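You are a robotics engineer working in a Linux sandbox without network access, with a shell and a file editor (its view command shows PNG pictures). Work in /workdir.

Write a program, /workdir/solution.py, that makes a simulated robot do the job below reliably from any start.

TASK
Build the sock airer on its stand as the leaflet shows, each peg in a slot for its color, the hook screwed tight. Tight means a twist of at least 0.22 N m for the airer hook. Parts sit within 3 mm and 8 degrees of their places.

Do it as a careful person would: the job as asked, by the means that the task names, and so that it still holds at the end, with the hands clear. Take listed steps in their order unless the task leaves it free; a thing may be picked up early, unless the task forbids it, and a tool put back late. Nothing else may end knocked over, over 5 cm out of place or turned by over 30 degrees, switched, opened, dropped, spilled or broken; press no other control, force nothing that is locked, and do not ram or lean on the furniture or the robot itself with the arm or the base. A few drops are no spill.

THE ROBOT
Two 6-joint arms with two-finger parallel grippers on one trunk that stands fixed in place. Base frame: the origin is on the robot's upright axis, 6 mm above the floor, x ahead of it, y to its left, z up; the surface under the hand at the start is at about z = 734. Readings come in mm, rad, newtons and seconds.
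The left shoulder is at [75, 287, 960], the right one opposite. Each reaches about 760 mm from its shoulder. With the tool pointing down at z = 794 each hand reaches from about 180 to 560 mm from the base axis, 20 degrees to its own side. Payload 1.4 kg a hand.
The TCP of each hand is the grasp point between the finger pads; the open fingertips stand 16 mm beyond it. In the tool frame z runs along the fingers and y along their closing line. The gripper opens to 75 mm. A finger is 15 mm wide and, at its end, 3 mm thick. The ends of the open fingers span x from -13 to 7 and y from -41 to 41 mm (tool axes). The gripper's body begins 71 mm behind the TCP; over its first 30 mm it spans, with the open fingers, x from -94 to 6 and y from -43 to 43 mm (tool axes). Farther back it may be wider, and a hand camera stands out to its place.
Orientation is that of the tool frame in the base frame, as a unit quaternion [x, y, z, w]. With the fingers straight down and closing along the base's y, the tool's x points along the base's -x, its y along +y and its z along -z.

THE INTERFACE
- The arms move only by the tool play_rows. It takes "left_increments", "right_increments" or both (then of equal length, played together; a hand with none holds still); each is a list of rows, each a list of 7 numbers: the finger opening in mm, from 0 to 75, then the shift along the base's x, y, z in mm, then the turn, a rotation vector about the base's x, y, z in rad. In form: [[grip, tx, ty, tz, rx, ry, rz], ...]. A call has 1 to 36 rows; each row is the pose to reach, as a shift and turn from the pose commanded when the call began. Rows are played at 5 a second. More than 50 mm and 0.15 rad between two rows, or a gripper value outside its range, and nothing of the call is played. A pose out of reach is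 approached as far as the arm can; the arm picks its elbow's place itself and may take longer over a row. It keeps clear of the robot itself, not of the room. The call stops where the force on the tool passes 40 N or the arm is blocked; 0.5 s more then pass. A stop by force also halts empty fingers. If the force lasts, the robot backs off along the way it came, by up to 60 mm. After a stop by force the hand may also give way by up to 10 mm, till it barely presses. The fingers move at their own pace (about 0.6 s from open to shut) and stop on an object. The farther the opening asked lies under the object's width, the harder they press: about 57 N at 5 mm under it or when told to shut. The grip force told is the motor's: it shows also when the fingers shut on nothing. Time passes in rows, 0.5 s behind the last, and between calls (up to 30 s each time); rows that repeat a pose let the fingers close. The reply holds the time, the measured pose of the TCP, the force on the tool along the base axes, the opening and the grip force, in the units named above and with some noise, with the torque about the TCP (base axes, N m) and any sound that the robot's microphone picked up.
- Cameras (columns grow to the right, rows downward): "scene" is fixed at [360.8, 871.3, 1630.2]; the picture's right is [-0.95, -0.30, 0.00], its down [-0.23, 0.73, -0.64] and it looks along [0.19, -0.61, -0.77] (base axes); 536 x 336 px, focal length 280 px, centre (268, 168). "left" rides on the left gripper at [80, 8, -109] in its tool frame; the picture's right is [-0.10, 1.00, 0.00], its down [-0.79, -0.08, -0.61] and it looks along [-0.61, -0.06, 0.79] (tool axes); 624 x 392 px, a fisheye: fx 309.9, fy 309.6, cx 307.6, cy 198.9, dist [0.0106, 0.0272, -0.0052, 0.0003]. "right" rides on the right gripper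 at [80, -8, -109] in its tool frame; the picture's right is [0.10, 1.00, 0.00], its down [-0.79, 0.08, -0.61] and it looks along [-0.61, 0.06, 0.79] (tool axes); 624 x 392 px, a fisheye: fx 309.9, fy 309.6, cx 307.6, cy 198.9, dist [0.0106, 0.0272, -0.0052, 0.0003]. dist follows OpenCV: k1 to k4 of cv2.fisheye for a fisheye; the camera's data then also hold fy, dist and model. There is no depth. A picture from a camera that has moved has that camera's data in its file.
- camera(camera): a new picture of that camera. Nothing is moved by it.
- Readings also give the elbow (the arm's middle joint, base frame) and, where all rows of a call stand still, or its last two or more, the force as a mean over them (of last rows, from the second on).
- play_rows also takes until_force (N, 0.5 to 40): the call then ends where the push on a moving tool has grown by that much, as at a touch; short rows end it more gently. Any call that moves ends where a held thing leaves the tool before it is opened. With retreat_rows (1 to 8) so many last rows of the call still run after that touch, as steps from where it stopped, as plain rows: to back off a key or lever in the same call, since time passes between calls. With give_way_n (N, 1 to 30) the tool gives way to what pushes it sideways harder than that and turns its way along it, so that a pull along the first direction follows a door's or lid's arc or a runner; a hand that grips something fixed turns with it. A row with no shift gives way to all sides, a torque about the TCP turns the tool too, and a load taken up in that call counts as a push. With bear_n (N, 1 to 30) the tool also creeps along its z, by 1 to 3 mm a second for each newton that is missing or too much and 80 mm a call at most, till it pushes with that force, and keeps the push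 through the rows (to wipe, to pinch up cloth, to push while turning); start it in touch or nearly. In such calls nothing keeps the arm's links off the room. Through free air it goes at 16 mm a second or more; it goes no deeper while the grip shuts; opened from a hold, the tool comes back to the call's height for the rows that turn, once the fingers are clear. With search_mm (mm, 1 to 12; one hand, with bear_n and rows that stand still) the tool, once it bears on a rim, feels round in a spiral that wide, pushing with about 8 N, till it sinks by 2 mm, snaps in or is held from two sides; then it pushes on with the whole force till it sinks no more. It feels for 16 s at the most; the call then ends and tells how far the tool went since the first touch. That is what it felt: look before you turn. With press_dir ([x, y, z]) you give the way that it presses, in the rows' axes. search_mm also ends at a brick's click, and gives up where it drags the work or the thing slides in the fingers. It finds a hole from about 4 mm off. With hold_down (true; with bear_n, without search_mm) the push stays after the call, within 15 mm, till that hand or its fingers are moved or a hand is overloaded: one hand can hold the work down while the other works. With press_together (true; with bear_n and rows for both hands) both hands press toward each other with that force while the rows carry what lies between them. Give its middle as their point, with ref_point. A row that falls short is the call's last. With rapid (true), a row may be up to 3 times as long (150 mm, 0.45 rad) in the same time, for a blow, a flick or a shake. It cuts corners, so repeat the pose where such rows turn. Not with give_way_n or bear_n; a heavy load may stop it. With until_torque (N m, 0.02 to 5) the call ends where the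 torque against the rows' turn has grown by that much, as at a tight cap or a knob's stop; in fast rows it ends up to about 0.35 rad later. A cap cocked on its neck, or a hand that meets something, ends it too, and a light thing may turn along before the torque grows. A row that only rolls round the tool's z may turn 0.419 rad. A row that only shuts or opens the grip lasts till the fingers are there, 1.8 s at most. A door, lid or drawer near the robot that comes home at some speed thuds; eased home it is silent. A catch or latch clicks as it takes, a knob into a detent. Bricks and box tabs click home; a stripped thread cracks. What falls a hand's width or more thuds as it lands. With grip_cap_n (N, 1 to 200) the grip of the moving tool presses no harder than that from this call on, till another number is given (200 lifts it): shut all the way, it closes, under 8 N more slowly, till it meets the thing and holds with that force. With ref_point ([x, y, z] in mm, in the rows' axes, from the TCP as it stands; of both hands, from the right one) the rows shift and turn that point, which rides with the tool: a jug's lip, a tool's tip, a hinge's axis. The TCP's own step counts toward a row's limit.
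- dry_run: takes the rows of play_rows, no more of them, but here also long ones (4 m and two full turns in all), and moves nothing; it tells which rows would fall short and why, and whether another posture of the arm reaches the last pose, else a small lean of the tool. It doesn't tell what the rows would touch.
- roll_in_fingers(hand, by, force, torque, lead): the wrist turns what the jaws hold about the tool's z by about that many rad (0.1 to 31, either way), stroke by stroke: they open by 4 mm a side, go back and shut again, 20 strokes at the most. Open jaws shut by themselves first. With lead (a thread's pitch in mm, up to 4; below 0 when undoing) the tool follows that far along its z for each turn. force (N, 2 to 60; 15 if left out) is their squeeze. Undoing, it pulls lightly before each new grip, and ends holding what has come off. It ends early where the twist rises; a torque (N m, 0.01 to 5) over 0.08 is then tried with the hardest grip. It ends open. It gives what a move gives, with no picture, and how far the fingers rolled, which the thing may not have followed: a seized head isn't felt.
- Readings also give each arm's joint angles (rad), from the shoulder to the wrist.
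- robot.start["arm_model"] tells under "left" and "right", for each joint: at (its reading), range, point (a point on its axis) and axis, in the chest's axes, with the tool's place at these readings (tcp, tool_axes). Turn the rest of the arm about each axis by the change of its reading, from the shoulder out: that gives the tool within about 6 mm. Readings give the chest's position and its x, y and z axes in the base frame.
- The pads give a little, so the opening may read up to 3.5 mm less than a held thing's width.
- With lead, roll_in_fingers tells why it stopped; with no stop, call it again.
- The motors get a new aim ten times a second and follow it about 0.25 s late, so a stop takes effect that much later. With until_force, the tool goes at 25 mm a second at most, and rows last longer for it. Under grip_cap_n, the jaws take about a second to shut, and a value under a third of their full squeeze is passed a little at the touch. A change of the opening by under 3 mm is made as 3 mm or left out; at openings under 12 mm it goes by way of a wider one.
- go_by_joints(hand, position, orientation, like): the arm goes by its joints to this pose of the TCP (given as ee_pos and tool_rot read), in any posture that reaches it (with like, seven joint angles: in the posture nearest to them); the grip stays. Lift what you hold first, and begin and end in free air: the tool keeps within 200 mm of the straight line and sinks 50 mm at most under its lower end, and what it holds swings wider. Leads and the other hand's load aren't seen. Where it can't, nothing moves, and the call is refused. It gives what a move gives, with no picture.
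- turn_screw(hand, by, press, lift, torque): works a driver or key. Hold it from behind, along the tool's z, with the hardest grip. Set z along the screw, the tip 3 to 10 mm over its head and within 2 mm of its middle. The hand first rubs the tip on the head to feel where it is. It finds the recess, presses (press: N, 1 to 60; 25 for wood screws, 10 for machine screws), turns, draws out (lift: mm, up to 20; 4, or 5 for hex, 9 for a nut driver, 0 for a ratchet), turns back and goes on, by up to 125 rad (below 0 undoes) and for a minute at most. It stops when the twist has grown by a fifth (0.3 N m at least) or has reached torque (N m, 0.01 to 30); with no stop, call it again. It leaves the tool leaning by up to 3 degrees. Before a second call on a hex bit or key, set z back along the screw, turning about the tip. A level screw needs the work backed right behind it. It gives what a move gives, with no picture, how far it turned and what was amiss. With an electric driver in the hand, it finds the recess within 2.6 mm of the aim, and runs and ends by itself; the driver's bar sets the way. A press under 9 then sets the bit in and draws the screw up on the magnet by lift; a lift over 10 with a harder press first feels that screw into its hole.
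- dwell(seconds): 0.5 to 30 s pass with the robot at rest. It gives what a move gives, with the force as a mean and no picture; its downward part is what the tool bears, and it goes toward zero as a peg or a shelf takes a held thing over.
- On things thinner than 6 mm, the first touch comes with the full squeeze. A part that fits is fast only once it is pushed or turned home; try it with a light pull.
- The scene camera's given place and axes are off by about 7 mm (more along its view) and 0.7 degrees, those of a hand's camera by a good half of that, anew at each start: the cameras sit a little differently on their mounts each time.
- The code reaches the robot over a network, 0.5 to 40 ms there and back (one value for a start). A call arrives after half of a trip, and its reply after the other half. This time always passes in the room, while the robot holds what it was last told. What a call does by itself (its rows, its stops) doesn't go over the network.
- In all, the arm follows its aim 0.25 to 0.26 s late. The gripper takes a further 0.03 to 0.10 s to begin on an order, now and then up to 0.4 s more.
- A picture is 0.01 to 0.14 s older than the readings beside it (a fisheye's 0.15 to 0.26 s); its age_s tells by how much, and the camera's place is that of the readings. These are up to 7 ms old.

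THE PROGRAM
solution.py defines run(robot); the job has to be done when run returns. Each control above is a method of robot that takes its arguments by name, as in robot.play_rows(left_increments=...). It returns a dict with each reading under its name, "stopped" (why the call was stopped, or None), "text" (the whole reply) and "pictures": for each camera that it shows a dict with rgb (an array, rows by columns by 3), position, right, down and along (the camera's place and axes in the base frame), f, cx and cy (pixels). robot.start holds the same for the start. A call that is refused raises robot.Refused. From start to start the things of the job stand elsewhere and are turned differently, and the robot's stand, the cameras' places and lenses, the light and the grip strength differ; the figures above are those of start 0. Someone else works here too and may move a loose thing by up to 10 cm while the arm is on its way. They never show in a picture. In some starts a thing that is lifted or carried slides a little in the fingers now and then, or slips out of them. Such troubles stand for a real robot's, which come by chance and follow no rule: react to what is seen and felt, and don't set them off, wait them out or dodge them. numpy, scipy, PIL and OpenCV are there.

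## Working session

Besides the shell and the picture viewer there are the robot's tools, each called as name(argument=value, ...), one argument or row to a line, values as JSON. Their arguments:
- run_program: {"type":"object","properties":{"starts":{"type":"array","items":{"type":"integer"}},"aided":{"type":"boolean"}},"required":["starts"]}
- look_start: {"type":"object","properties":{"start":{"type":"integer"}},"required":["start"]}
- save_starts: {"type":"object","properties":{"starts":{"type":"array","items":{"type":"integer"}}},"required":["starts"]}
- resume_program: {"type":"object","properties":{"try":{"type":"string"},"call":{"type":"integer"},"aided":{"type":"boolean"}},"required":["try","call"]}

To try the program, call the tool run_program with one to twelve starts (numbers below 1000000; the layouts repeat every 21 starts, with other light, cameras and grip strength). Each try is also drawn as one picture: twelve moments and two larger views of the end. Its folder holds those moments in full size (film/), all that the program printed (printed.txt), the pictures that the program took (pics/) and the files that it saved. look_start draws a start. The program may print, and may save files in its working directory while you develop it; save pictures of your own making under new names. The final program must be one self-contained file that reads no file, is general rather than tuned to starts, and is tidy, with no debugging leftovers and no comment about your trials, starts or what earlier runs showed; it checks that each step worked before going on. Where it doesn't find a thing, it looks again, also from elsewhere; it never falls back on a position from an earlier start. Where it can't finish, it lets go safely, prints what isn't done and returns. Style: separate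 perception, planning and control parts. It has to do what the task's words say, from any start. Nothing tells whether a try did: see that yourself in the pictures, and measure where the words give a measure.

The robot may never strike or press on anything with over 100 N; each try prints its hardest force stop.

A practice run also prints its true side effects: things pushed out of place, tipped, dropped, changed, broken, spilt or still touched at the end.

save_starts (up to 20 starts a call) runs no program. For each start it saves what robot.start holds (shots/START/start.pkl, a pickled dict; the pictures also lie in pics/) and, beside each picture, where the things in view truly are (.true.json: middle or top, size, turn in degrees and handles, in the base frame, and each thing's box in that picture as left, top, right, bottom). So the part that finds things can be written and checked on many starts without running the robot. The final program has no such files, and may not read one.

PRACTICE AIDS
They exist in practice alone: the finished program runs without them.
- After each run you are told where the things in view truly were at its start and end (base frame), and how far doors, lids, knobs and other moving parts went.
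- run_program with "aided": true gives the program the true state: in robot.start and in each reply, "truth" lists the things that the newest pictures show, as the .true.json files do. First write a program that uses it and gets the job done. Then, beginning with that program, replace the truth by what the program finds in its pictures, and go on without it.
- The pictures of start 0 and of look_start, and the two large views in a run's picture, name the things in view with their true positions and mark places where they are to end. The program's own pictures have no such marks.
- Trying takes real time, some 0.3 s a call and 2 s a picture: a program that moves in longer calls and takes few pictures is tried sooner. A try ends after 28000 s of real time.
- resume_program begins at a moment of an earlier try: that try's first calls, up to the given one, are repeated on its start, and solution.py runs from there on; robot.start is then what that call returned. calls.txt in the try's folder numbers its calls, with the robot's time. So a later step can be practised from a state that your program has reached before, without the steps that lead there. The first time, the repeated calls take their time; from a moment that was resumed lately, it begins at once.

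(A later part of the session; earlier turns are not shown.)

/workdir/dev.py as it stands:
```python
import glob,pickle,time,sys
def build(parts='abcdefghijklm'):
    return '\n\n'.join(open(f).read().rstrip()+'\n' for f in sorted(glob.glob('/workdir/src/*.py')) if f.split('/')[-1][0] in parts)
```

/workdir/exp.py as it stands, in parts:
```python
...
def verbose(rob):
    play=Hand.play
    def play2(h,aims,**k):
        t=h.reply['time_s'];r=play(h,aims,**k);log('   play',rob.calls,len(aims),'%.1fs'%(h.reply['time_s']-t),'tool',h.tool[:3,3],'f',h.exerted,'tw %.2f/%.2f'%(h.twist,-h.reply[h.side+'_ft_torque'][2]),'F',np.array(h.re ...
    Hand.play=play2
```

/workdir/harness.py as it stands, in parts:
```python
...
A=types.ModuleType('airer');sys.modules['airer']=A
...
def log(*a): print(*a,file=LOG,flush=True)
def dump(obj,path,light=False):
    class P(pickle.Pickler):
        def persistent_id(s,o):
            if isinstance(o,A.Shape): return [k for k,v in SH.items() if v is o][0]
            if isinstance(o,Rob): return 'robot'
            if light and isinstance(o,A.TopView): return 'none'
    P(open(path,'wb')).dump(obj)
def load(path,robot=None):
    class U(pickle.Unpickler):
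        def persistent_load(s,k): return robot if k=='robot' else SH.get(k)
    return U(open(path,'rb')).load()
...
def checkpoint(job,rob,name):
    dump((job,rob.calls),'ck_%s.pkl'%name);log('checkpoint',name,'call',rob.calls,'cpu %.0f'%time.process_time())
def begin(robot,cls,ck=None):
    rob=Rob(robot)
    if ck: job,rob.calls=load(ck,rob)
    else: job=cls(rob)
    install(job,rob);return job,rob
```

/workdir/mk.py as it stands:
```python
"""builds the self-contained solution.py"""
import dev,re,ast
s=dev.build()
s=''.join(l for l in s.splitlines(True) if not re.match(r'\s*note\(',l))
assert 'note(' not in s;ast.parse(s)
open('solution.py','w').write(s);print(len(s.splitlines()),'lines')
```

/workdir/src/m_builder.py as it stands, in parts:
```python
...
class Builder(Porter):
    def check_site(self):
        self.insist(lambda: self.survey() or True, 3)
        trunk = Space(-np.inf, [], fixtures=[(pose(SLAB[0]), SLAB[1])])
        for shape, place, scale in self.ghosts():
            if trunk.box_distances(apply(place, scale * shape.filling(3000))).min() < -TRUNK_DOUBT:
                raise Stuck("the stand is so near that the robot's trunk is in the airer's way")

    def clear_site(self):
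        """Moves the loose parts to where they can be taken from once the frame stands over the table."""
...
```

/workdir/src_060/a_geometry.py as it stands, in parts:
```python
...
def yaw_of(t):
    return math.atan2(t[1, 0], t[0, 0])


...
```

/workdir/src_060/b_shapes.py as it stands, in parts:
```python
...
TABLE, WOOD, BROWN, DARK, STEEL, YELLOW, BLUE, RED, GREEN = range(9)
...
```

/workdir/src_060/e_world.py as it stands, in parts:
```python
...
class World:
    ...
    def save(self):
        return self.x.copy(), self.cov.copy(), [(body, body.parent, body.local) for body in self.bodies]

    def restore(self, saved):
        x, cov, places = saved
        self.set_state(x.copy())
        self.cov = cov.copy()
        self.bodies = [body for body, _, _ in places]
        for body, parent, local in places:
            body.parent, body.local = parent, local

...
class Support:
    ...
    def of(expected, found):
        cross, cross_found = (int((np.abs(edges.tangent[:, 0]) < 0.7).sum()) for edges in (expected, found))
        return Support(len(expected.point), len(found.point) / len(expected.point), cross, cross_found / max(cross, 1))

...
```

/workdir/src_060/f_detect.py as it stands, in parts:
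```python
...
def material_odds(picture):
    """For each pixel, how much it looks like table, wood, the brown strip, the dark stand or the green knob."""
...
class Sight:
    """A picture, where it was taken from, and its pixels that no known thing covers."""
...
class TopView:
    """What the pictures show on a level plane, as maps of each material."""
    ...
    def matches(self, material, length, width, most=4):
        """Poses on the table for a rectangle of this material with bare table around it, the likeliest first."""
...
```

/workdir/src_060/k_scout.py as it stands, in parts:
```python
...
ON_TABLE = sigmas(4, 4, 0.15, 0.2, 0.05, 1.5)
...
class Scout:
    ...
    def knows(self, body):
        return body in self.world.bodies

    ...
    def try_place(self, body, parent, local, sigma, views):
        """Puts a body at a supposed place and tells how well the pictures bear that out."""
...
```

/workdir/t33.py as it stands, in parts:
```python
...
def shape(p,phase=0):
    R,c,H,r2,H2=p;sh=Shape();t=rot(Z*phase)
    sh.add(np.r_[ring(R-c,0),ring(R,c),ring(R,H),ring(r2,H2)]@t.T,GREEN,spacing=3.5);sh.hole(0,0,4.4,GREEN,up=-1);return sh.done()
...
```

```bash
cd /workdir && cat src/m_builder.py
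```

```text
# =============================================================================
# The porter: gets a part to where it is wanted, whatever happens on the way.
# =============================================================================

THREAD_LEAD_IN, PERCH = 3.0, 55.0
SQUARE_TOLERANCE, STAND_PLAY = 1.0 * DEG, 0.7 * DEG
TRUNK_DOUBT = 4.0
TIME_ALLOWED = 4500.0


class Porter(Worker):
    def ghosts(self):
        """The airer's frame as it will stand."""
        world = self.world
        spine = world.placed(self.stand, SPINE_SEAT)
        parts = [(SPINE, np.eye(4)), (COVER, COVER_SEAT)] + [(BAR, seat) for seat in BAR_SEATS]
        return [(shape, spine @ world.sized(seat), world.scale) for shape, seat in parts]

    def under_airer(self, shape, place):
        points = apply(place, shape_balls(shape, self.world.scale)[:, :3])
        points[:, 2] = self.world.table + POST_TOP + SPINE_HEIGHT
        return Space(0, self.ghosts(), fixtures=()).box_distances(points).min() < 30

    def room_around(self, body, solids=()):
        """For each cell of the table, how far it is from the rim, from other bodies and from the hull of these solids."""
        world, top, free = self.world, self.top, self.table_top.copy()
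        for other in world.bodies:
            if other is not body and (other.parent is None or other in self.pegs):
                free &= ~top.footprint(*world.solid(other))
        if solids:
            free &= ~top.region(np.vstack([apply(t, shape_balls(shape, scale)[:, :3]) for shape, t, scale in solids]))
        return cv2.distanceTransform(free.astype(np.uint8), cv2.DIST_L2, 5) * top.CELL

    # ----- stations

    def source(self, body):
        place = self.world.pose_of(body)
        upright = place[2, 2] > UPRIGHT
        depth = PEG_REACH * self.world.scale if upright and body in self.pegs else np.clip(body.local[2, 3] - 20, 0, 35)
        return Station(body.parent, body.local, place, depth, play=HOOK_PLAY if upright and body is self.hook else JAW_PLAY, body=body)

    def seats(self, parent, local, depth, yaws=(0, math.pi)):
        turned = [local @ flat_pose((0, 0, 0), yaw) for yaw in yaws]
        return [Station(parent, one, self.world.placed(parent, one), depth * self.world.scale, rest=one) for one in turned]

    def cover_seats(self, parent, spine):
        """A cover that can't be put on at one go is laid on the bars beside its seat, where it can be taken anew in any way."""
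        seats = self.seats(parent, spine @ COVER_SEAT, STUD_TOP - COVER_SEAT[2, 3])
        for offset in (-PERCH, PERCH) if self.cover.parent is not self.spine else ():
            seats += [replace(seat, cost=REGRASP_COST + 3) for seat in self.seats(parent, spine @ shifted(COVER_SEAT, Y * offset), 0)]
        return seats

    def slot_seats(self, parent, slot):
        """A peg may be let go before it is right down; it stays there and can be pressed home."""
        seats = self.seats(parent, slot, PEG_REACH)
        for seat, height in itertools.product(seats[:], (8, 16, 25, 34)):
            local = shifted(seat.rest, Z * height)
            seats.append(Station(parent, local, self.world.placed(parent, local), seat.depth - height, 2 + height / 30, rest=seat.rest))
        return seats

    def spare_slots(self):
        """Only the rack's: a peg that is pulled out of the airer lifts that off its stand."""
        return [seat for slot, _ in RACK_SLOTS if not self.peg_in(self.rack, pose(slot)) for seat in self.seats(self.rack, pose(slot), PEG_REACH)]

    def stud_seats(self, parent, spine):
        """The hook is started on the stud with as long a turn as can be."""
        seats = []
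        for turn in (175, 135, 100, 70):
            for seat in self.seats(parent, spine @ pose(Z * (STUD_TOP - THREAD_LEAD_IN)), THREAD_LEAD_IN, np.arange(0, 360, 15) * DEG):
                seat.turn, seat.cost, seat.play = turn * DEG, (175 - turn) / 50, HOOK_PLAY
                seats.append(seat)
        return seats

    def stops(self, body, attitudes, count=200):
        """Free places on the table, away from where the airer stands."""
        world = self.world
        attitudes = [resting(body.shape, world.scale, r, np.zeros(2)) for r in attitudes]
        found = free_places(self.top, self.room_around(body, self.ghosts()), shape_balls(body.shape, world.scale), attitudes, self.hands, count)
        play = HOOK_PLAY if body is self.hook and attitudes[0][2, 2] > UPRIGHT else JAW_PLAY
        return [Station(None, local, world.placed(None, local), play=play,
                        cost=0.03 * max(0, 45 - left) + norm((local - world.pose_of(body))[:2, 3]) / 800) for local, left in found]

    def standing_stops(self, up):
        """Places where the lying hook can be stood up; it may be let go leaning a little."""
        stops = self.stops(self.hook, [rot(unit(np.cross(up, Z)) * lean * DEG) for lean in (0, -8, 8, -15, 15)], 600)
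        for stop in stops:
            stop.cost += 15 * (1 - stop.local[2, 2])
            stop.righted = self.world.placed(None, settled(HOOK, self.world.scale, stop.local))
        return stops

    # ----- routes

    def plan(self, sources, goals, aside=False):
        """The legs that take one of the sources' bodies to a goal. With `aside`, the last leg has to wait until the frame stands."""
        world, body, arms = self.world, sources[0].body, list(self.hands)
        holder = self.hands.get(body.parent)
        attitude = (holder.taken_from if holder else sources[0].place)[:3, :3]
        upright = attitude[2, 2] > UPRIGHT
        grasps = Grasps.of(pinches_of(body.shape, world.scale, attitude[2]) + ([holder.grasp] if holder else []),
                           [] if upright else pinches_of(body.shape, world.scale, Z))
        without = [body] if all(source.body is body for source in sources) else []
        space, later = self.space(without), self.space(without, self.ghosts()) if aside else None
        waiting = [replace(source, cost=source.cost + 3 * OVERHANG_COST * self.under_airer(body.shape, source.place))
                   for source in sources if not holder] if aside else sources
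        cost, legs = plan_route(arms, grasps, later or space, waiting, goals)
        if cost > REGRASP_COST + 1 and not (holder and legs):
            stops = self.spare_slots() if body in self.pegs else []
            if body is self.hook and not upright:
                stops += self.standing_stops(attitude[2])
            if not (body in self.pegs and upright):
                stops += self.stops(body, [settled(body.shape, world.scale, pose(r=attitude))[:3, :3]])
            cost, legs = min((cost, legs), plan_route(arms, grasps, space, sources, goals, stops, later), key=lambda route: route[0])
            if not legs and isinstance(body.parent, Body):
                cost, legs = plan_route(arms, grasps, space, sources, goals, stops, reserve=0.5)
        note('route', body.name, '%.1f' % cost, [(leg.arm.side, '%.0f' % np.degrees(np.arccos(-leg.grasp[2, 2])), 'w%.0f' % leg.width, leg.grasp[:3, 3], leg.goal.place[:3, 3], leg.goal.cost) for leg in legs])
        return legs

    def slide(self, body, goals, aside):
        """Pushes a part that no hand can take toward a place where one can. The hook rolls as it likes, and is just brought nearer."""
        source, room, moves = self.source(body), self.room_around(body), 1 if body is self.hook else 4
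        routes = push_routes(list(self.hands), self.space([body]), self.world.solid(body), lambda points: room[self.top.cells(points)], moves)
        if not routes:
            if self.look_again(body):
                raise Stuck(f'no hand gets at the {body.name}')
            return
        options = [replace(source, place=place, cost=cost, push=push) for cost, place, push in routes]
        legs = self.plan(options, goals, aside) if moves > 1 else []
        push = (legs[0].source if legs else options[0]).push
        note('push', push.contact, push.way, push.is_tow, push.touch[0].side)
        self.shove(body, push)

    def advance(self, bodies, goals, aside=False):
        """Moves one of the bodies one leg toward a goal. Returns it if it has got there or, with `aside`, can wait where it is."""
        astray = [body for body in bodies if not self.knows(body) or isinstance(body.parent, Arm) or body.local[2, 2] < 0.99]
        bodies = sorted(astray, key=self.knows)[-1:] or bodies
        self.find(bodies[0])
        goals = goals()
        legs = self.plan([self.source(body) for body in bodies], goals, aside)
        if not legs:
            if isinstance(bodies[0].parent, Arm):
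                self.set_down(self.hands[bodies[0].parent])
            elif bodies[0].parent:
                raise Stuck(f'no hand gets the {bodies[0].name} to its place')
            else:
                self.slide(bodies[0], goals, aside)
            return None
        if aside and len(legs) == 1:
            return bodies[0]
        if not legs[0].source.parent and self.space().risk(legs[0].source.place @ legs[0].grasp) > 2:
            with contextlib.suppress(Stuck):
                return self.slide(legs[0].source.body, goals, aside)
        hand, body, goal = self.hands[legs[0].arm], legs[0].source.body, legs[0].goal
        if not hand.held:
            hand.taken_from = legs[0].source.place
            with self.attempt_at(legs[0].source.place @ legs[0].grasp):
                self.take(hand, legs[0])
            if not plan_route([hand.arm], Grasps.of([hand.grasp]), self.space(), [self.source(body)], [goal])[1]:
                goal = next((leg.goal for leg in self.plan([self.source(body)], goals, aside)), goal)
        self.deliver(hand, goal)
        return body if goal in goals else None

    def deliver(self, hand, goal):
        with self.attempt_at(goal.place @ hand.hold):
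            self.put(hand, goal)
            self.let_go(hand, goal)

    @contextlib.contextmanager
    def attempt_at(self, tool):
        try:
            yield
        except Trouble:
            self.mishaps.append(tool)
            raise

    def set_down(self, hand):
        """Lays what a hand holds on the table, as it comes."""
        body = hand.held
        attitudes = [rot(Y * pitch * DEG) @ DOWN @ body.local[:3, :3] for pitch in range(-50, 21, 10)]
        stops = self.stops(body, attitudes, 400)
        for stop in stops:
            stop.cost += apply(stop.local, body.shape.bounds.mean((0, 1)))[2] / 10
        legs = plan_route([hand.arm], Grasps.of([hand.grasp]), self.space(), [self.source(body)], stops)[1]
        if not legs:
            raise Stuck(f'there is no room to put the {body.name} down')
        self.deliver(hand, legs[0].goal)

    def insist(self, step, tries=12):
        """Repeats a step until it returns something."""
        reason = 'it takes too many moves'
        for attempt in range(tries):
            if attempt > 1 and max(hand.reply['time_s'] for hand in self.hands.values()) > TIME_ALLOWED:
                raise OutOfTime(f'time is up and {reason}')
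            try:
                result = step()
                if result:
                    return result
            except (Trouble, self.robot.Refused) as trouble:
                reason = trouble
                print(f'Trying again: {trouble}')
                self.back_off()
        raise Stuck(reason)

    def back_off(self):
        for hand in set(self.hands.values()) - self.parked:
            if self.space().clearance(hand.tool, self.balls(hand, as_it_is=True)) < 20:
                with contextlib.suppress(Trouble, self.robot.Refused):
                    hand.rise(HOVER + 8)


# =============================================================================
# The builder: the leaflet's steps.
# =============================================================================

class Builder(Porter):
    def check_site(self):
        self.insist(lambda: self.survey() or True, 3)
        trunk = Space(-np.inf, [], fixtures=[(pose(SLAB[0]), SLAB[1])])
        for shape, place, scale in self.ghosts():
            if trunk.box_distances(apply(place, scale * shape.filling(3000))).min() < -TRUNK_DOUBT:
                raise Stuck("the stand is so near that the robot's trunk is in the airer's way")

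    def clear_site(self):
        """Moves the loose parts to where they can be taken from once the frame stands over the table."""
        def bar_seats():
            return [one for seat in BAR_SEATS for one in self.seats(self.stand, SPINE_SEAT @ seat, STUD_TOP - seat[2, 3])]

        waiting = [(self.hook, lambda: self.stud_seats(self.stand, SPINE_SEAT)), *((bar, bar_seats) for bar in self.bars),
                   (self.cover, lambda: self.cover_seats(self.stand, SPINE_SEAT))]
        for body, goals in 2 * waiting:
            with contextlib.suppress(Stuck):
                self.insist(lambda: self.advance([body], goals, aside=True), 7)
            self.empty_hands()

    def fit_spine(self):
        self.insist(lambda: self.advance([self.spine], lambda: self.seats(self.stand, SPINE_SEAT, POST_PIN_TOP - POST_TOP)))

    def fit_bars(self):
        bars = list(self.bars)
        for seat, top in zip(BAR_SEATS, (STUD_TOP, SIDE_PIN_TOP, SIDE_PIN_TOP)):
            bars.remove(self.insist(lambda: self.advance(bars, lambda: self.seats(self.spine, seat, top - SPINE_HEIGHT))))

    def fit_cover(self):
        cover = self.cover
        self.insist(lambda: self.advance([cover], lambda: self.cover_seats(self.spine, np.eye(4))) and abs(cover.local[1, 3]) < PERCH / 2)

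    @contextlib.contextmanager
    def at_hook(self):
        """Gives the hand, the grasp and the run of yaws for turning the hook; afterwards looks how it sits."""
        world = self.world
        plan = plan_strokes(list(self.hands), self.space([self.hook]), world.placed(self.spine, HOOK_SEAT)[:3, 3] + 2 * Z, world.scale)
        if not plan:
            raise Stuck('no hand can turn the hook')
        note('strokes', plan[0].side, np.degrees(np.arccos(-plan[1][2, 2])), np.degrees(plan[3:]))
        hand, self.hook_is_threaded, self.hook_is_tight = self.hands[plan[0]], True, False
        try:
            yield hand, *plan[1:]
        finally:
            hand.rise(HOVER + 8)
            self.look_round_hook()

    def screw_hook(self):
        hook = self.hook
        self.find(hook)
        if hook.parent is not self.spine:
            if not self.advance([hook], lambda: self.stud_seats(self.spine, np.eye(4))):
                return False
            self.look_round_hook()
        with self.at_hook() as plan:
            tight = any(self.stroke(*plan) for _ in range(25))
        self.hook_is_tight = tight and hook.local[2, 3] - HOOK_SEAT[2, 3] < SEAT_TOLERANCE
        return self.hook_is_tight

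    def fit_hook(self):
        self.insist(lambda: self.hook_is_tight or self.screw_hook())

    def turn_loop_aside(self, pegs, seats):
        """Unscrews the hook a little if that lets the fingers straddle its loop on the way to a slot. Tells whether it did."""
        hook, local = self.hook, self.hook.local
        angle = (math.pi / 2 - yaw_of(local)) % math.pi
        if abs(wrap(angle, math.pi)) < 8 * DEG or not all(map(self.knows, [hook, *pegs])):
            return False
        hook.local = local @ flat_pose((0, 0, 0), angle)
        legs = self.plan([self.source(peg) for peg in pegs], seats)
        hook.local = local
        if legs:
            with self.at_hook() as plan:
                self.stroke_back(angle, *plan)
        return bool(legs)

    def fill_slot(self, parent, slot, pegs, last_resort):
        """Does the next thing that it takes to get one of the pegs right down into a slot. Returns the peg once it is."""
        for peg in pegs:
            self.find(peg)
        peg = self.peg_in(parent, slot)
        if not peg or self.pride(peg) > PEG_REACH - LOOSE_LENGTH:
            try:
                self.advance([peg] if peg else pegs, lambda: self.slot_seats(parent, slot))
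            except Stuck:
                if not (last_resort and self.turn_loop_aside(pegs[:1], self.slot_seats(parent, slot))):
                    raise
        elif not self.is_home(peg):
            self.press_home(peg)
        else:
            return peg
        return None

    def fit_pegs(self, colour):
        """Fills the slots of one colour from the back to the front. In a second round, the rack has room to pass a peg from hand to hand."""
        def order(entry):
            x, y, _ = (inv(self.bench()) @ self.world.placed(*entry[:2]))[:3, 3]
            return 0.2 * abs(x) - y

        slots = [entry[:2] for entry in sorted(self.slots(), key=order) if entry[2] == colour]
        spare = [peg for peg in self.pegs if peg.shape is PEGS[colour]]
        for last_resort, slot in itertools.product((False, True), slots):
            spare = [peg for peg in spare if not any(self.peg_in(*one) is peg for one in slots)]
            pegs = [self.peg_in(*slot)] if self.peg_in(*slot) else spare
            try:
                if pegs:
                    self.insist(lambda: self.fill_slot(*slot, pegs, last_resort), 16)
            except Stuck as reason:
                print(f'Leaving a slot for later: {reason}')
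                self.empty_hands()
                spare = [peg for peg in spare if self.knows(peg) and peg.parent is self.rack]
        self.fit_hook()

    def open_slots(self):
        """Looks the airer over, and counts the slots without a peg of their colour right down."""
        world = self.world
        self.shake_frame()
        views = [view for x in (-80, 80) for view in self.look_around(apply(self.bench(), (x, 0, POST_TOP + STUD_TOP)), 3)]
        for peg in self.pegs:
            if self.knows(peg) and peg.parent and peg.root is self.stand:
                parent, slot = peg.parent, self.slot_of(peg)
                world.lose(peg)
                self.find_in_slot(peg, parent, slot, views)
                with contextlib.suppress(Stuck):
                    self.find(peg)
                note('inspected', self.knows(peg), peg.local[:3, 3])
        pegs = [(self.peg_in(parent, slot), colour) for parent, slot, colour in self.slots() if colour]
        return sum(not peg or peg.shape is not PEGS[colour] or not self.is_home(peg) for peg, colour in pegs)

    def make_good(self):
        for attempt in range(3):
            count = self.open_slots()
            if not count:
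                return
            for colour in PEGS if attempt < 2 else ():
                self.fit_pegs(colour)
        raise Stuck(f'{count} of the slots lack their peg')

    def square_bar(self, bar):
        """Turns a bar to the middle of its play in the notch, if the pegs have left it askew. Tells whether it is there."""
        world, askew = self.world, wrap(yaw_of(bar.local) - math.pi / 2, math.pi)
        note('askew %.2f' % (askew / DEG))
        if abs(askew) < SQUARE_TOLERANCE:
            return True
        square = bar.local @ flat_pose((0, 0, 0), -askew - STAND_PLAY * np.sign(askew))
        station = Station(self.spine, square, world.placed(self.spine, square), play=2 * JAW_PLAY, body=bar)
        grasps = Grasps.of([one for one in pinches_of(BAR, world.scale, Z) if abs(one[0][0, 3]) > 0.8 * OUTER_SLOT * world.scale])
        legs = plan_route(list(self.hands), grasps, self.space([bar]), [station], [station])[1]
        if not legs or not self.knows(bar):
            raise Stuck('no hand gets at it')
        with self.attempt_at(station.place @ legs[0].grasp):
            self.guide(legs[0])
        return False

    def square_bars(self):
        for bar in self.bars:
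            with contextlib.suppress(Stuck, OutOfTime):
                self.insist(lambda: self.square_bar(bar), 3)

    def empty_hands(self):
        for hand in self.hands.values():
            self.insist(lambda: not hand.held or self.set_down(hand), 4)

    def withdraw(self):
        self.empty_hands()
        for hand in self.hands.values():
            self.insist(lambda: self.park(hand) or True, 3)

    def steps(self):
        return [('looking round', self.check_site), ('clearing the site', self.clear_site), ('the spine on the stand', self.fit_spine),
                ('the cross bars', self.fit_bars), ('the cover strip', self.fit_cover), ('the hook screwed tight', self.fit_hook),
                ('the yellow pegs', lambda: self.fit_pegs(YELLOW)), ('the blue pegs', lambda: self.fit_pegs(BLUE)),
                ('the red pegs', lambda: self.fit_pegs(RED)), ('every peg seen in its slot', self.make_good),
                ('straightening the cross bars where a hand gets at them', self.square_bars)]


def run(robot):
    builder = Builder(robot)
    steps = builder.steps()
    try:
        while steps:
            steps[0][1]()
            print(f'Done: {steps.pop(0)[0]}')
    except Exception as reason:  # whatever it is, the hands still have to let go and clear
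        note(__import__('traceback').format_exc())
        print(f'Not done, as {reason}: ' + ', '.join(name for name, _ in steps))
    try:
        builder.withdraw()
    except (Stuck, OutOfTime) as reason:
        print(f'The hands are not clear, as {reason}')
```

```bash
cd /workdir && sed -n 215,340p src/f_detect.py && grep -n "class Support" -A32 src/e_world.py && cat exp.py harness.py | head -120
```

```text
        self.weight = np.zeros(self.size, np.float32)
        totals = dict.fromkeys((TABLE, WOOD, BROWN, DARK, GREEN), 0)
        for sight in sights:
            picture, camera, usable = sight.picture, sight.camera, sight.usable
            seen = apply(inv(camera), points).astype(np.float32)
            uv = picture.lens.project(seen).astype(np.float32)
            distance = np.linalg.norm(seen, axis=-1)
            steepness = (camera[2, 3] - height) / distance
            weight = cv2.remap(usable.astype(np.float32), uv, None, cv2.INTER_NEAREST) * (steepness > 0.35)
            weight *= steepness ** 4 * (400 / np.maximum(distance, 200)) ** 2
            self.weight += weight
            for material, odds in material_odds(picture).items():
                totals[material] = totals[material] + weight * cv2.remap(odds, uv, None, cv2.INTER_LINEAR)
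        self.maps = {material: total / (self.weight + 1e-6) for material, total in totals.items()}
        self.maps[None] = np.maximum(self.maps[TABLE], 0.6 * (self.weight == 0))

    def cells(self, places):
        """Places are complex numbers: x + 1j * y."""
        return tuple(np.clip(((v - c) / self.CELL).round().astype(int), 0, n - 1)
                     for v, c, n in zip((places.real, places.imag), self.corner, self.size))

    def region(self, points):
        """The cells within the hull of these points."""
        outline = cv2.convexHull(np.stack(self.cells(points[:, :2] @ (1, 1j))[::-1], 1).astype(np.int32))
        return cv2.fillConvexPoly(np.zeros(self.size, np.uint8), outline, 1) > 0

    def footprint(self, shape, t, scale, margin=0.0):
        return self.region(apply(t, scale * (np.vstack(shape.pieces)[:, None] + ring(margin, 0, 6)).reshape(-1, 3)))

    def matches(self, material, length, width, most=4):
        """Poses on the table for a rectangle of this material with bare table around it, the likeliest first."""
        along, ends, sides = np.linspace(-1, 1, 14)[:, None] * (length / 2 - 5), np.array([[-1], [1]]), np.array([-1j, 1j])
        across = np.array([-1j, 0, 1j]) * (width / 2 - 5)
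        inside, beside = (along + sides * (width / 2 - 4)).ravel(), (along + sides * (width / 2 + 8)).ravel()
        tips, beyond = (ends * (length / 2 + d) + across for d in (-5, 6))

        def scores(centres, yaws):
            def mean(kind, points):
                return self.maps[kind][self.cells(centres[:, None] + np.exp(1j * yaws)[:, None] * points)].mean(1)

            return (mean(material, inside) ** 2 * mean(None, beside) * (0.5 + 0.5 * mean(None, beyond.ravel()))
                    * (0.3 + 0.7 * mean(material, tips[0]) * mean(material, tips[1])))

        window = int(2 * width / self.CELL)
        likely = (cv2.blur(self.maps[material], (5, 5)) > 0.45) & (cv2.blur(self.maps[None], (window, window)) > 0.2)
        centres = self.xy[::2, ::2][likely[::2, ::2]] @ (1, 1j)
        yaws = np.arange(0, 180, 2.5) * DEG
        table = np.array([scores(centres, np.full(len(centres), yaw)) for yaw in yaws])
        for _ in range(most):
            if table.max(initial=0) < 0.1:
                return
            k, i = np.unravel_index(table.argmax(), table.shape)
            table[np.outer(np.abs(wrap(yaws - yaws[k], math.pi)) < 0.3, np.abs(centres - centres[i]) < 0.8 * STRIP_WIDTH)] = 0
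            dx, dy, turn = grid(np.arange(-8, 9), np.arange(-8, 9), np.arange(-8, 9) * 0.4 * DEG)
            values = scores(centres[i] + dx + 1j * dy, yaws[k] + turn)
            dx, dy, turn = (np.average(v, weights=(values / values.max()) ** 30) for v in (dx, dy, turn))
            yield flat_pose((centres[i].real + dx, centres[i].imag + dy, 0), yaws[k] + turn)

    def cover_up(self, shape, t, scale):
        """Takes a thing that has been found off the maps."""
        covered = self.footprint(shape, t, scale, 7)
        for material, values in self.maps.items():
            values[covered] = 0.6 if material is None else 0


LOOKS_LIKE = {YELLOW: [WOOD], WOOD: [YELLOW, BROWN], BROWN: [RED, YELLOW], RED: [BROWN]}


class Traces:
    """Where over the table the pictures show a shape's colour that no known thing accounts for. Finds what lies anyhow."""

    def __init__(self, world, views, shape, top, area):
        self.shape, self.scale, self.floor, self.layers = shape, world.scale, world.table, []
        self.xy = top.xy[ndimage.find_objects(area.astype(int))[0]][::2, ::2]
        material, solids = shape.material[0], [world.solid(body) for body in world.bodies]
        for view in views:
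            picture, camera = view.picture, world.camera(view)
            coloured = {**material_odds(picture), **colour_masks(picture)}[material] > 0.5
            rays = picture.lens.rays(np.dstack(np.indices(coloured.shape)[::-1])[::2, ::2]) @ camera[:3, :3].T
            depth, known, _ = (v.reshape(rays.shape[:2]) for v in cast(solids, camera[:3, 3], rays.reshape(-1, 3)))
            ground = camera[:3, 3] + rays * (camera[2, 3] - world.table) / np.maximum(-rays[..., 2:], 1e-2)
            explained = np.isin(known, [material, *LOOKS_LIKE.get(material, ())]) | np.isinf(depth) & ~area[top.cells(ground @ (1, 1j, 0))]
            explained = cv2.resize(cv2.dilate(explained.astype(np.uint8), np.ones((3, 3), np.uint8)), coloured.shape[::-1])
            votes = np.where(coloured, explained == 0, -1.5) * picture.free
            self.layers.append((picture.lens, inv(camera), cv2.GaussianBlur(votes.astype(np.float32), (0, 0), 1.5),
                                np.minimum(depth, 1e4).astype(np.float32)))

    def votes(self, points):
        """For rows of points: by how many pictures each is borne out, less those that speak against it."""
        total = 0
        for lens, to_camera, votes, depth in self.layers:
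            seen = apply(to_camera, points).astype(np.float32)
            uv = lens.project(seen).astype(np.float32)
            in_sight = np.linalg.norm(seen, axis=-1) < cv2.remap(depth, uv / 2, None, cv2.INTER_NEAREST)
            total = total + in_sight * cv2.remap(votes, uv, None, cv2.INTER_LINEAR)
        return np.where(points[..., 2] > self.floor, total, -len(self.layers))

    def clouds(self):
        """The points of each lump, the largest first."""
        points = np.array([np.dstack([self.xy, np.full(self.xy.shape[:2], self.floor + height)]) for height in range(4, 140, 5)])
        votes = np.array([self.votes(level) for level in points])
        labels, count = ndimage.label(ndimage.binary_dilation(votes > 1.3))
        labels[votes <= 1.3] = 0
        weights = np.bincount(labels.ravel(), votes.ravel(), count + 1)[1:]
        return [points[labels == k + 1] for k in np.argsort(-weights) if weights[k] > 15]

    def poses(self, cloud, most=4):
        """The poses in which the shape fills a lump best, with their scores."""
        rng, filling = np.random.default_rng(0), self.scale * self.shape.filling()
        middle = filling.mean(0)
        own, lump = (np.linalg.eigh(np.cov(points.T))[1] for points in (filling, cloud))
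        own, lump = own * np.linalg.det(own), lump * np.linalg.det(lump)
        own_spread = np.r_[6, 6, 10, np.minimum(0.5, 6 / np.linalg.norm(np.cross((filling - middle)[:, None], own.T), axis=-1).mean(0))]
        found = []
        for flip, roll in grid((0, math.pi), np.arange(4) * math.pi / 2).T:
            t, spread = pose(cloud.mean(0), lump @ rot(X * flip) @ rot(Z * roll)), own_spread
            for _ in range(14):
                steps = rng.normal(size=(100, 6)) * spread
                tried = t @ nudged(np.eye(4), steps) @ pose(-middle @ own, own.T)
                scores = self.votes(filling @ tried[:, :3, :3].transpose(0, 2, 1) + tried[:, None, :3, 3]).mean(1)
                best = steps[np.argsort(-scores)[:12]]
                t, spread = t @ nudged(np.eye(4), best.mean(0)), 0.4 * spread + 0.6 * np.sqrt((best ** 2).mean(0))
            found.append((scores.max() / len(self.layers), t @ pose(-middle @ own, own.T)))
        return sorted(found, key=lambda one: -one[0])[:most]
306:class Support:
307-    """How many edges of a body should show in a picture, and what share of them does; also for its crosswise edges alone."""
308-    count: int = 0
309-    share: float = 0.0
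310-    cross_count: int = 0
311-    cross_share: float = 0.0
312-
313-    @staticmethod
314-    def of(expected, found):
315-        cross, cross_found = (int((np.abs(edges.tangent[:, 0]) < 0.7).sum()) for edges in (expected, found))
316-        return Support(len(expected.point), len(found.point) / len(expected.point), cross, cross_found / max(cross, 1))
317-
318-    @staticmethod
319-    def pooled(supports):
320-        count, cross = sum(s.count for s in supports), sum(s.cross_count for s in supports)
321-        return Support(count, sum(s.count * s.share for s in supports) / max(count, 1),
322-                       cross, sum(s.cross_count * s.cross_share for s in supports) / max(cross, 1))
323-
324-    @property
325-    def good(self):
326-        return self.share > 0.55 and (self.cross_share > 0.45 or self.cross_count < 5)
import sys
sys.path.insert(0,'/workdir')
from harness import *
globals().update({k:v for k,v in A.__dict__.items() if not k.startswith('_') and k!='run'})
U=np.r_[1,1,1,DEG,DEG,DEG]
def verbose(rob):
    play=Hand.play
    def play2(h,aims,**k):
        t=h.reply['time_s'];r=play(h,aims,**k);log('   play',rob.calls,len(aims),'%.1fs'%(h.reply['time_s']-t),'tool',h.tool[:3,3],'f',h.exerted,'tw %.2f/%.2f'%(h.twist,-h.reply[h.side+'_ft_torque'][2]),'F',np.array(h.reply[h.side+'_ft_force']),'gap',h.gap,k or '',r or '');return r
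    Hand.play=play2
"""development only"""
import sys,os,time,pickle,io,types,glob
os.environ['OMP_NUM_THREADS']='1';os.environ['OPENBLAS_NUM_THREADS']='1'
import numpy as np,cv2
np.set_printoptions(precision=1,suppress=True,linewidth=200)
A=types.ModuleType('airer');sys.modules['airer']=A
for f in sorted(glob.glob('/workdir/src/*.py')): exec(compile(open(f).read(),f,'exec'),A.__dict__)
SH={'BAR':A.BAR,'SPINE':A.SPINE,'COVER':A.COVER,'STAND':A.STAND,'RACK':A.RACK,'HOOK':A.HOOK,**{'P%d'%k:v for k,v in A.PEGS.items()}}
class Rob:
    def __init__(s,robot,calls=0): s.truth=None;s.r=robot;s.start=robot.start;s.Refused=robot.Refused;s.calls=calls;s.last=robot.start
    def __getattr__(s,n):
        def f(**k):
            s.calls+=1
            if s.calls>3000: raise SystemExit('too many calls')
            r=getattr(s.r,n)(**k)
            if n!='camera': s.last=r
            if n=='camera': s.pic=r['pictures'][k['camera']];s.truth=r.get('truth')
            extra=[l for l in r['text'].split('\n') if not l.startswith(('time_s','left_','right_','chest')) and l.strip() and 'joints allow' not in l and not l.startswith('stops so far')]
            if n!='camera' and (r.get('stopped') or extra): log('  call',s.calls,n,r.get('stopped'),' | '.join(extra)[:300])
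            return r
        return f
LOG=open('log.txt','a') if os.getcwd()!='/workdir' else sys.stdout
def log(*a): print(*a,file=LOG,flush=True)
def dump(obj,path,light=False):
    class P(pickle.Pickler):
        def persistent_id(s,o):
            if isinstance(o,A.Shape): return [k for k,v in SH.items() if v is o][0]
            if isinstance(o,Rob): return 'robot'
            if light and isinstance(o,A.TopView): return 'none'
    P(open(path,'wb')).dump(obj)
def load(path,robot=None):
    class U(pickle.Unpickler):
        def persistent_load(s,k): return robot if k=='robot' else SH.get(k)
    return U(open(path,'rb')).load()
def overlay(W,view,rgb,zoom=2):
    im=cv2.resize(rgb[...,::-1],None,fx=zoom,fy=zoom,interpolation=cv2.INTER_CUBIC);c=W.camera(view);sol={b:W.solid(b) for b in W.bodies}
    for b in W.bodies:
        e=view.picture.predict_edges(c,sol[b],sol.values());s=view.support.get(b)
        col=(0,0,255) if s is None or not s.good else (255,0,255) if isinstance(b.parent,A.Arm) else (0,160,0)
        for p in e.pixel: cv2.circle(im,tuple((((p+0.5)*zoom-0.5)*8).astype(int)),9,col,-1,cv2.LINE_AA,3)
    return im
NAMES={'spine':'airer spine','cross bar':'cross bar','cover strip':'cover strip','peg':'peg','hook':'hook','stand':'stand'}
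def versus(W,truth):
    if isinstance(truth,dict): truth=truth.get('things',[])
    out=[];pegs=[]
    for b in W.bodies:
        c=A.apply(W.pose_of(b),W.scale*(b.shape.low+b.shape.high)/2)
        T=[t for t in truth if NAMES.get(b.name,'?') in t['name'] and 'centre' in t]
        if not T: continue
        t=min(T,key=lambda t:A.norm(c-t['centre']));d=c-t['centre']
        if A.norm(d)>25: continue
        if b.name=='peg' and b.parent is not None and getattr(b.parent,'name','')=='rack': pegs.append(d);continue
        out.append('%s%s%s'%(b.name[:5],'*' if isinstance(b.parent,A.Arm) else '',d))
    return ' '.join(out)+(' rackpegs%s'%np.mean(pegs,0) if pegs else '')
def install(job,rob):
    os.makedirs('dbg',exist_ok=True);look=A.Scout.look;observe=A.Scout.observe;state={}
    def look2(J,h):
        v=look(J,h);W=J.world
        if J.top is not None: dump((W,v.arm,v.posture,dict(rob.pic,truth=rob.truth)),'dbg/%04d.pkl'%rob.calls)
        state['before']={b:A.inv(W.camera(v))@W.pose_of(b) for b in W.bodies}
        return v
    def observe2(J,h,*bodies,**k):
        r=observe(J,h,*bodies,**k);W=J.world;v=h.view;before=state['before']
        cv2.imwrite('dbg/%04d.jpg'%rob.calls,overlay(W,v,rob.pic['rgb']),[1,88])
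        log('  look',rob.calls,v.arm.side[0],'' if r else 'BAD','%.2f'%A.Support.pooled(v.support.values()).share,' '.join('%s%s:%d/%.2f/%d/%.2f d%.1f'%(b.name[:5],'*' if isinstance(b.parent,A.Arm) else '',s.count,s.share,s.cross_count,s.cross_share,A.norm(A.difference(A.inv(W.camera(v))@W.pose_of(b),before[b])[:3])) for b,s in v.support.items() if b in W.bodies and (b in bodies or isinstance(b.parent,A.Arm) or (not s.good and s.count>25 and b.name!='peg'))))
        if rob.truth: log('    truth',versus(W,rob.truth))
        return r
    A.Scout.look=look2;A.Scout.observe=observe2
A.note=log
def checkpoint(job,rob,name):
    dump((job,rob.calls),'ck_%s.pkl'%name);log('checkpoint',name,'call',rob.calls,'cpu %.0f'%time.process_time())
def begin(robot,cls,ck=None):
    rob=Rob(robot)
    if ck: job,rob.calls=load(ck,rob)
    else: job=cls(rob)
    install(job,rob);return job,rob
```

```bash
cd /workdir && cat runs/061_start1045/printed.txt | head -30; ls runs/061_start1045 | head; ls runs | tail -12
```

```text
Done: looking round
Done: clearing the site
Done: the spine on the stand
Done: the cross bars
Not done, as the cover strip is not to be found: the cover strip, the hook screwed tight, the yellow pegs, the blue pegs, the red pegs, every peg seen in its slot, straightening the cross bars where a hand gets at them
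calls.txt
film
film.png
pics
printed.txt
solution.py
060_start1042
060_start1043
061_start1044
061_start1045
061_start1046
061_start1047
061_start1048
061_start1049
061_start1050
061_start1051
061_start1052
061_start1053
```

```bash
cd /workdir && cat > solution.py <<'E'
import sys
sys.path.insert(0,'/workdir')
from exp import *
import traceback
def run(robot):
    J,rob=begin(robot,Builder);verbose(rob);A.print=lambda *a:(log('PRINT',rob.calls,*a),print(rob.calls,*a))
    search=A.Scout.search;n=[0]
    class Enough(BaseException): pass
    def search2(s,bodies,views):
        if bodies==[s.cover] and not s.knows(s.cover):
            dump((s,views),'search%d.pkl'%n[0])
        search(s,bodies,views)
        if bodies==[s.cover] and not s.knows(s.cover):
            log('search failed',n[0],rob.calls);n[0]+=1
            if n[0]>=2: raise Enough
    A.Scout.search=search2
    try:
        J.check_site();J.clear_site()
    except Enough: print('enough')
    finally: checkpoint(J,rob,'end')
E
```

```text
(no output)
```

run_program(
  starts=[1045],
)

```text
start 1045: the program ran to its end; ended at 492 s after 201 calls; force stops 0; side effects: none; picture: runs/062_start1045/film.png
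truly, at the start (base frame, mm): airer spine middle [576.0, 228.0, 768.0], turned 175.0 degrees; cross bar middle [632.0, 325.0, 751.0], turned -6.0 degrees; cross bar middle [596.0, 403.0, 751.0], turned -2.0 degrees; cross bar middle [624.0, 557.0, 751.0], turned -17.0 degrees; cover strip middle [643.0, -210.0, 751.0], turned -99.0 degrees; red hanging peg middle [546.0, -296.0, 787.0], turned -95.0 degrees; red hanging peg middle [455.0, -236.0, 787.0], turned -95.0 degrees; yellow hanging peg middle [412.0, -180.0, 787.0], turned -95.0 degrees; yellow hanging peg middle [402.0, -283.0, 787.0], turned -95.0 degrees; yellow hanging peg middle [445.0, -339.0, 787.0], turned -95.0 degrees; yellow hanging peg middle [507.0, -188.0, 787.0], turned -95.0 degrees; yellow hanging peg middle [498.0, -292.0, 787.0], turned -95.0 degrees; yellow hanging peg middle [541.0, -348.0, 787.0], turned -95.0 degrees; blue hanging peg middle [407.0, -231.0, 787.0], turned -95.0 degrees; blue hanging peg middle [397.0, -335.0, 787.0], turned -95.0 degrees; blue hanging peg middle [459.0, -184.0, 787.0], turned -95.0 degrees
truly, at the end (base frame, mm): airer spine middle [576.0, 228.0, 768.0], turned 175.0 degrees; cross bar middle [632.0, 325.0, 751.0], turned -6.0 degrees; cross bar middle [596.0, 403.0, 751.0], turned -2.0 degrees; cross bar middle [624.0, 557.0, 751.0], turned -17.0 degrees; cover strip middle [600.0, -327.0, 751.0], turned -97.0 degrees; red hanging peg middle [546.0, -296.0, 787.0], turned -95.0 degrees; red hanging peg middle [455.0, -236.0, 787.0], turned -95.0 degrees; yellow hanging peg middle [412.0, -180.0, 787.0], turned -95.0 degrees; yellow hanging peg middle [402.0, -283.0, 787.0], turned -95.0 degrees; yellow hanging peg middle [445.0, -339.0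, 787.0], turned -95.0 degrees; yellow hanging peg middle [507.0, -188.0, 787.0], turned -95.0 degrees; yellow hanging peg middle [498.0, -292.0, 787.0], turned -95.0 degrees; yellow hanging peg middle [541.0, -348.0, 787.0], turned -95.0 degrees; blue hanging peg middle [407.0, -231.0, 787.0], turned -95.0 degrees; blue hanging peg middle [397.0, -335.0, 787.0], turned -95.0 degrees; blue hanging peg middle [459.0, -184.0, 787.0], turned -95.0 degrees
enough
```

```bash
cd /workdir && python3 mk.py; grep -v "   play\|  look " runs/062_start1045/log.txt | cut -c1-200 | tail -30; ls runs/062_start1045; cat > t110.py <<'E'
from exp import *
J,views=load('runs/062_start1045/search0.pkl');W=J.world
sights=[Sight.of(W,v) for v in views]
top=TopView(sights,W.table+8)
b=J.cover
places=list(top.matches(BROWN,*(W.scale*(b.shape.high-b.shape.low)[:2])))
print(len(views),W.scale,[(p[:3,3],np.degrees(yaw_of(p))) for p in places])
s=W.save()
for p in places:
    print(J.try_place(b,None,p,ON_TABLE,views));W.restore(s)
ims=[]
for v in views:
    o=material_odds(v.picture)
    ims.append(np.hstack([np.dstack([o[TABLE],o[WOOD],o[BROWN]])*255,np.clip(v.picture.features*200+128,0,255)]))
cv2.imwrite('v/m.png',np.vstack(ims).astype(np.uint8))
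E
python3 t110.py
```

```text
3269 lines
unsure 2.078390539198706
unsure 1.6010532244715532
unsure 1.5043202088356713
route hook inf []
push [634.9   3.9 746.5] [ -0. -35.   0.] True right
again [ 10.2 -12.8   0.5  -1.8   3.6 -30.8]
route hook inf []
push [658.5   7.3 746.5] [ 17.7 -30.2   0. ] False right
again [  6.1 -19.4   1.2 154.8  56.4  19.6]
route hook 11.6 [('right', '54', 'w28', array([  2.7, -12.6,  17. ]), array([ 438.2, -454.9,  750.1]), np.float64(1.1124473025598587)), ('right', '48', 'w28', array([-9.8, -5.7, 17.8]), array([584.9, 
    grip True 2.1 px [ 0.3 -0.   0.1 -1.4 -0.7  2.2] 0.73
    grip False 0.0 px [ 0.3 -0.1  0.1 -1.5 -0.7  2.2] 0.52
    grip False 0.0 px [ 0.3 -0.1  0.1 -1.5 -0.7  2.2] 0.27
laid off [ 1.5 -1.   0.8  1.  -1.1 -0.5]
seat [-0.3 -4.4  3.1  1.1 -0.9 -1.7]
again [-0.3 -0.2 -2.  -2.1  1.3  2.2]
route hook 5.7 [('right', '48', 'w28', array([-9.8, -5.7, 17.8]), array([585. ,  52.4, 860.3]), 2.1)]
route cross bar 1.9 [('left', '24', 'w27', array([32.4,  0. , 18.6]), array([593.6, 147.7, 831.6]), 0.0)]
route cross bar 2.2 [('left', '40', 'w27', array([50.1,  0. , 17.7]), array([593.6, 147.7, 831.6]), 0.0)]
route cross bar 1.9 [('left', '24', 'w27', array([32.4,  0. , 18.6]), array([593.6, 147.7, 831.6]), 0.0)]
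route cover strip inf []
route cover strip 5.1 [('right', '48', 'w27', array([-113.5,    0. ,   16.8]), array([585. ,  52.4, 843.1]), 0.0)]
push [ 656.9 -114.5  756. ] [ -0. -70.   0.] True right
search failed 0 172
again False
route cover strip inf []
route cover strip 5.0 [('right', '48', 'w27', array([-84.9,   0. ,  16.8]), array([585. ,  52.3, 843.1]), 0.0)]
push [ 623.7 -370.2  756. ] [-35.  -60.6   0. ] True right
search failed 1 201
checkpoint end call 201 cpu 110
calls.txt
ck_end.pkl
dbg
film
film.png
log.txt
pics
printed.txt
search0.pkl
search1.pkl
solution.py
3 0.9572566817696222 []
```

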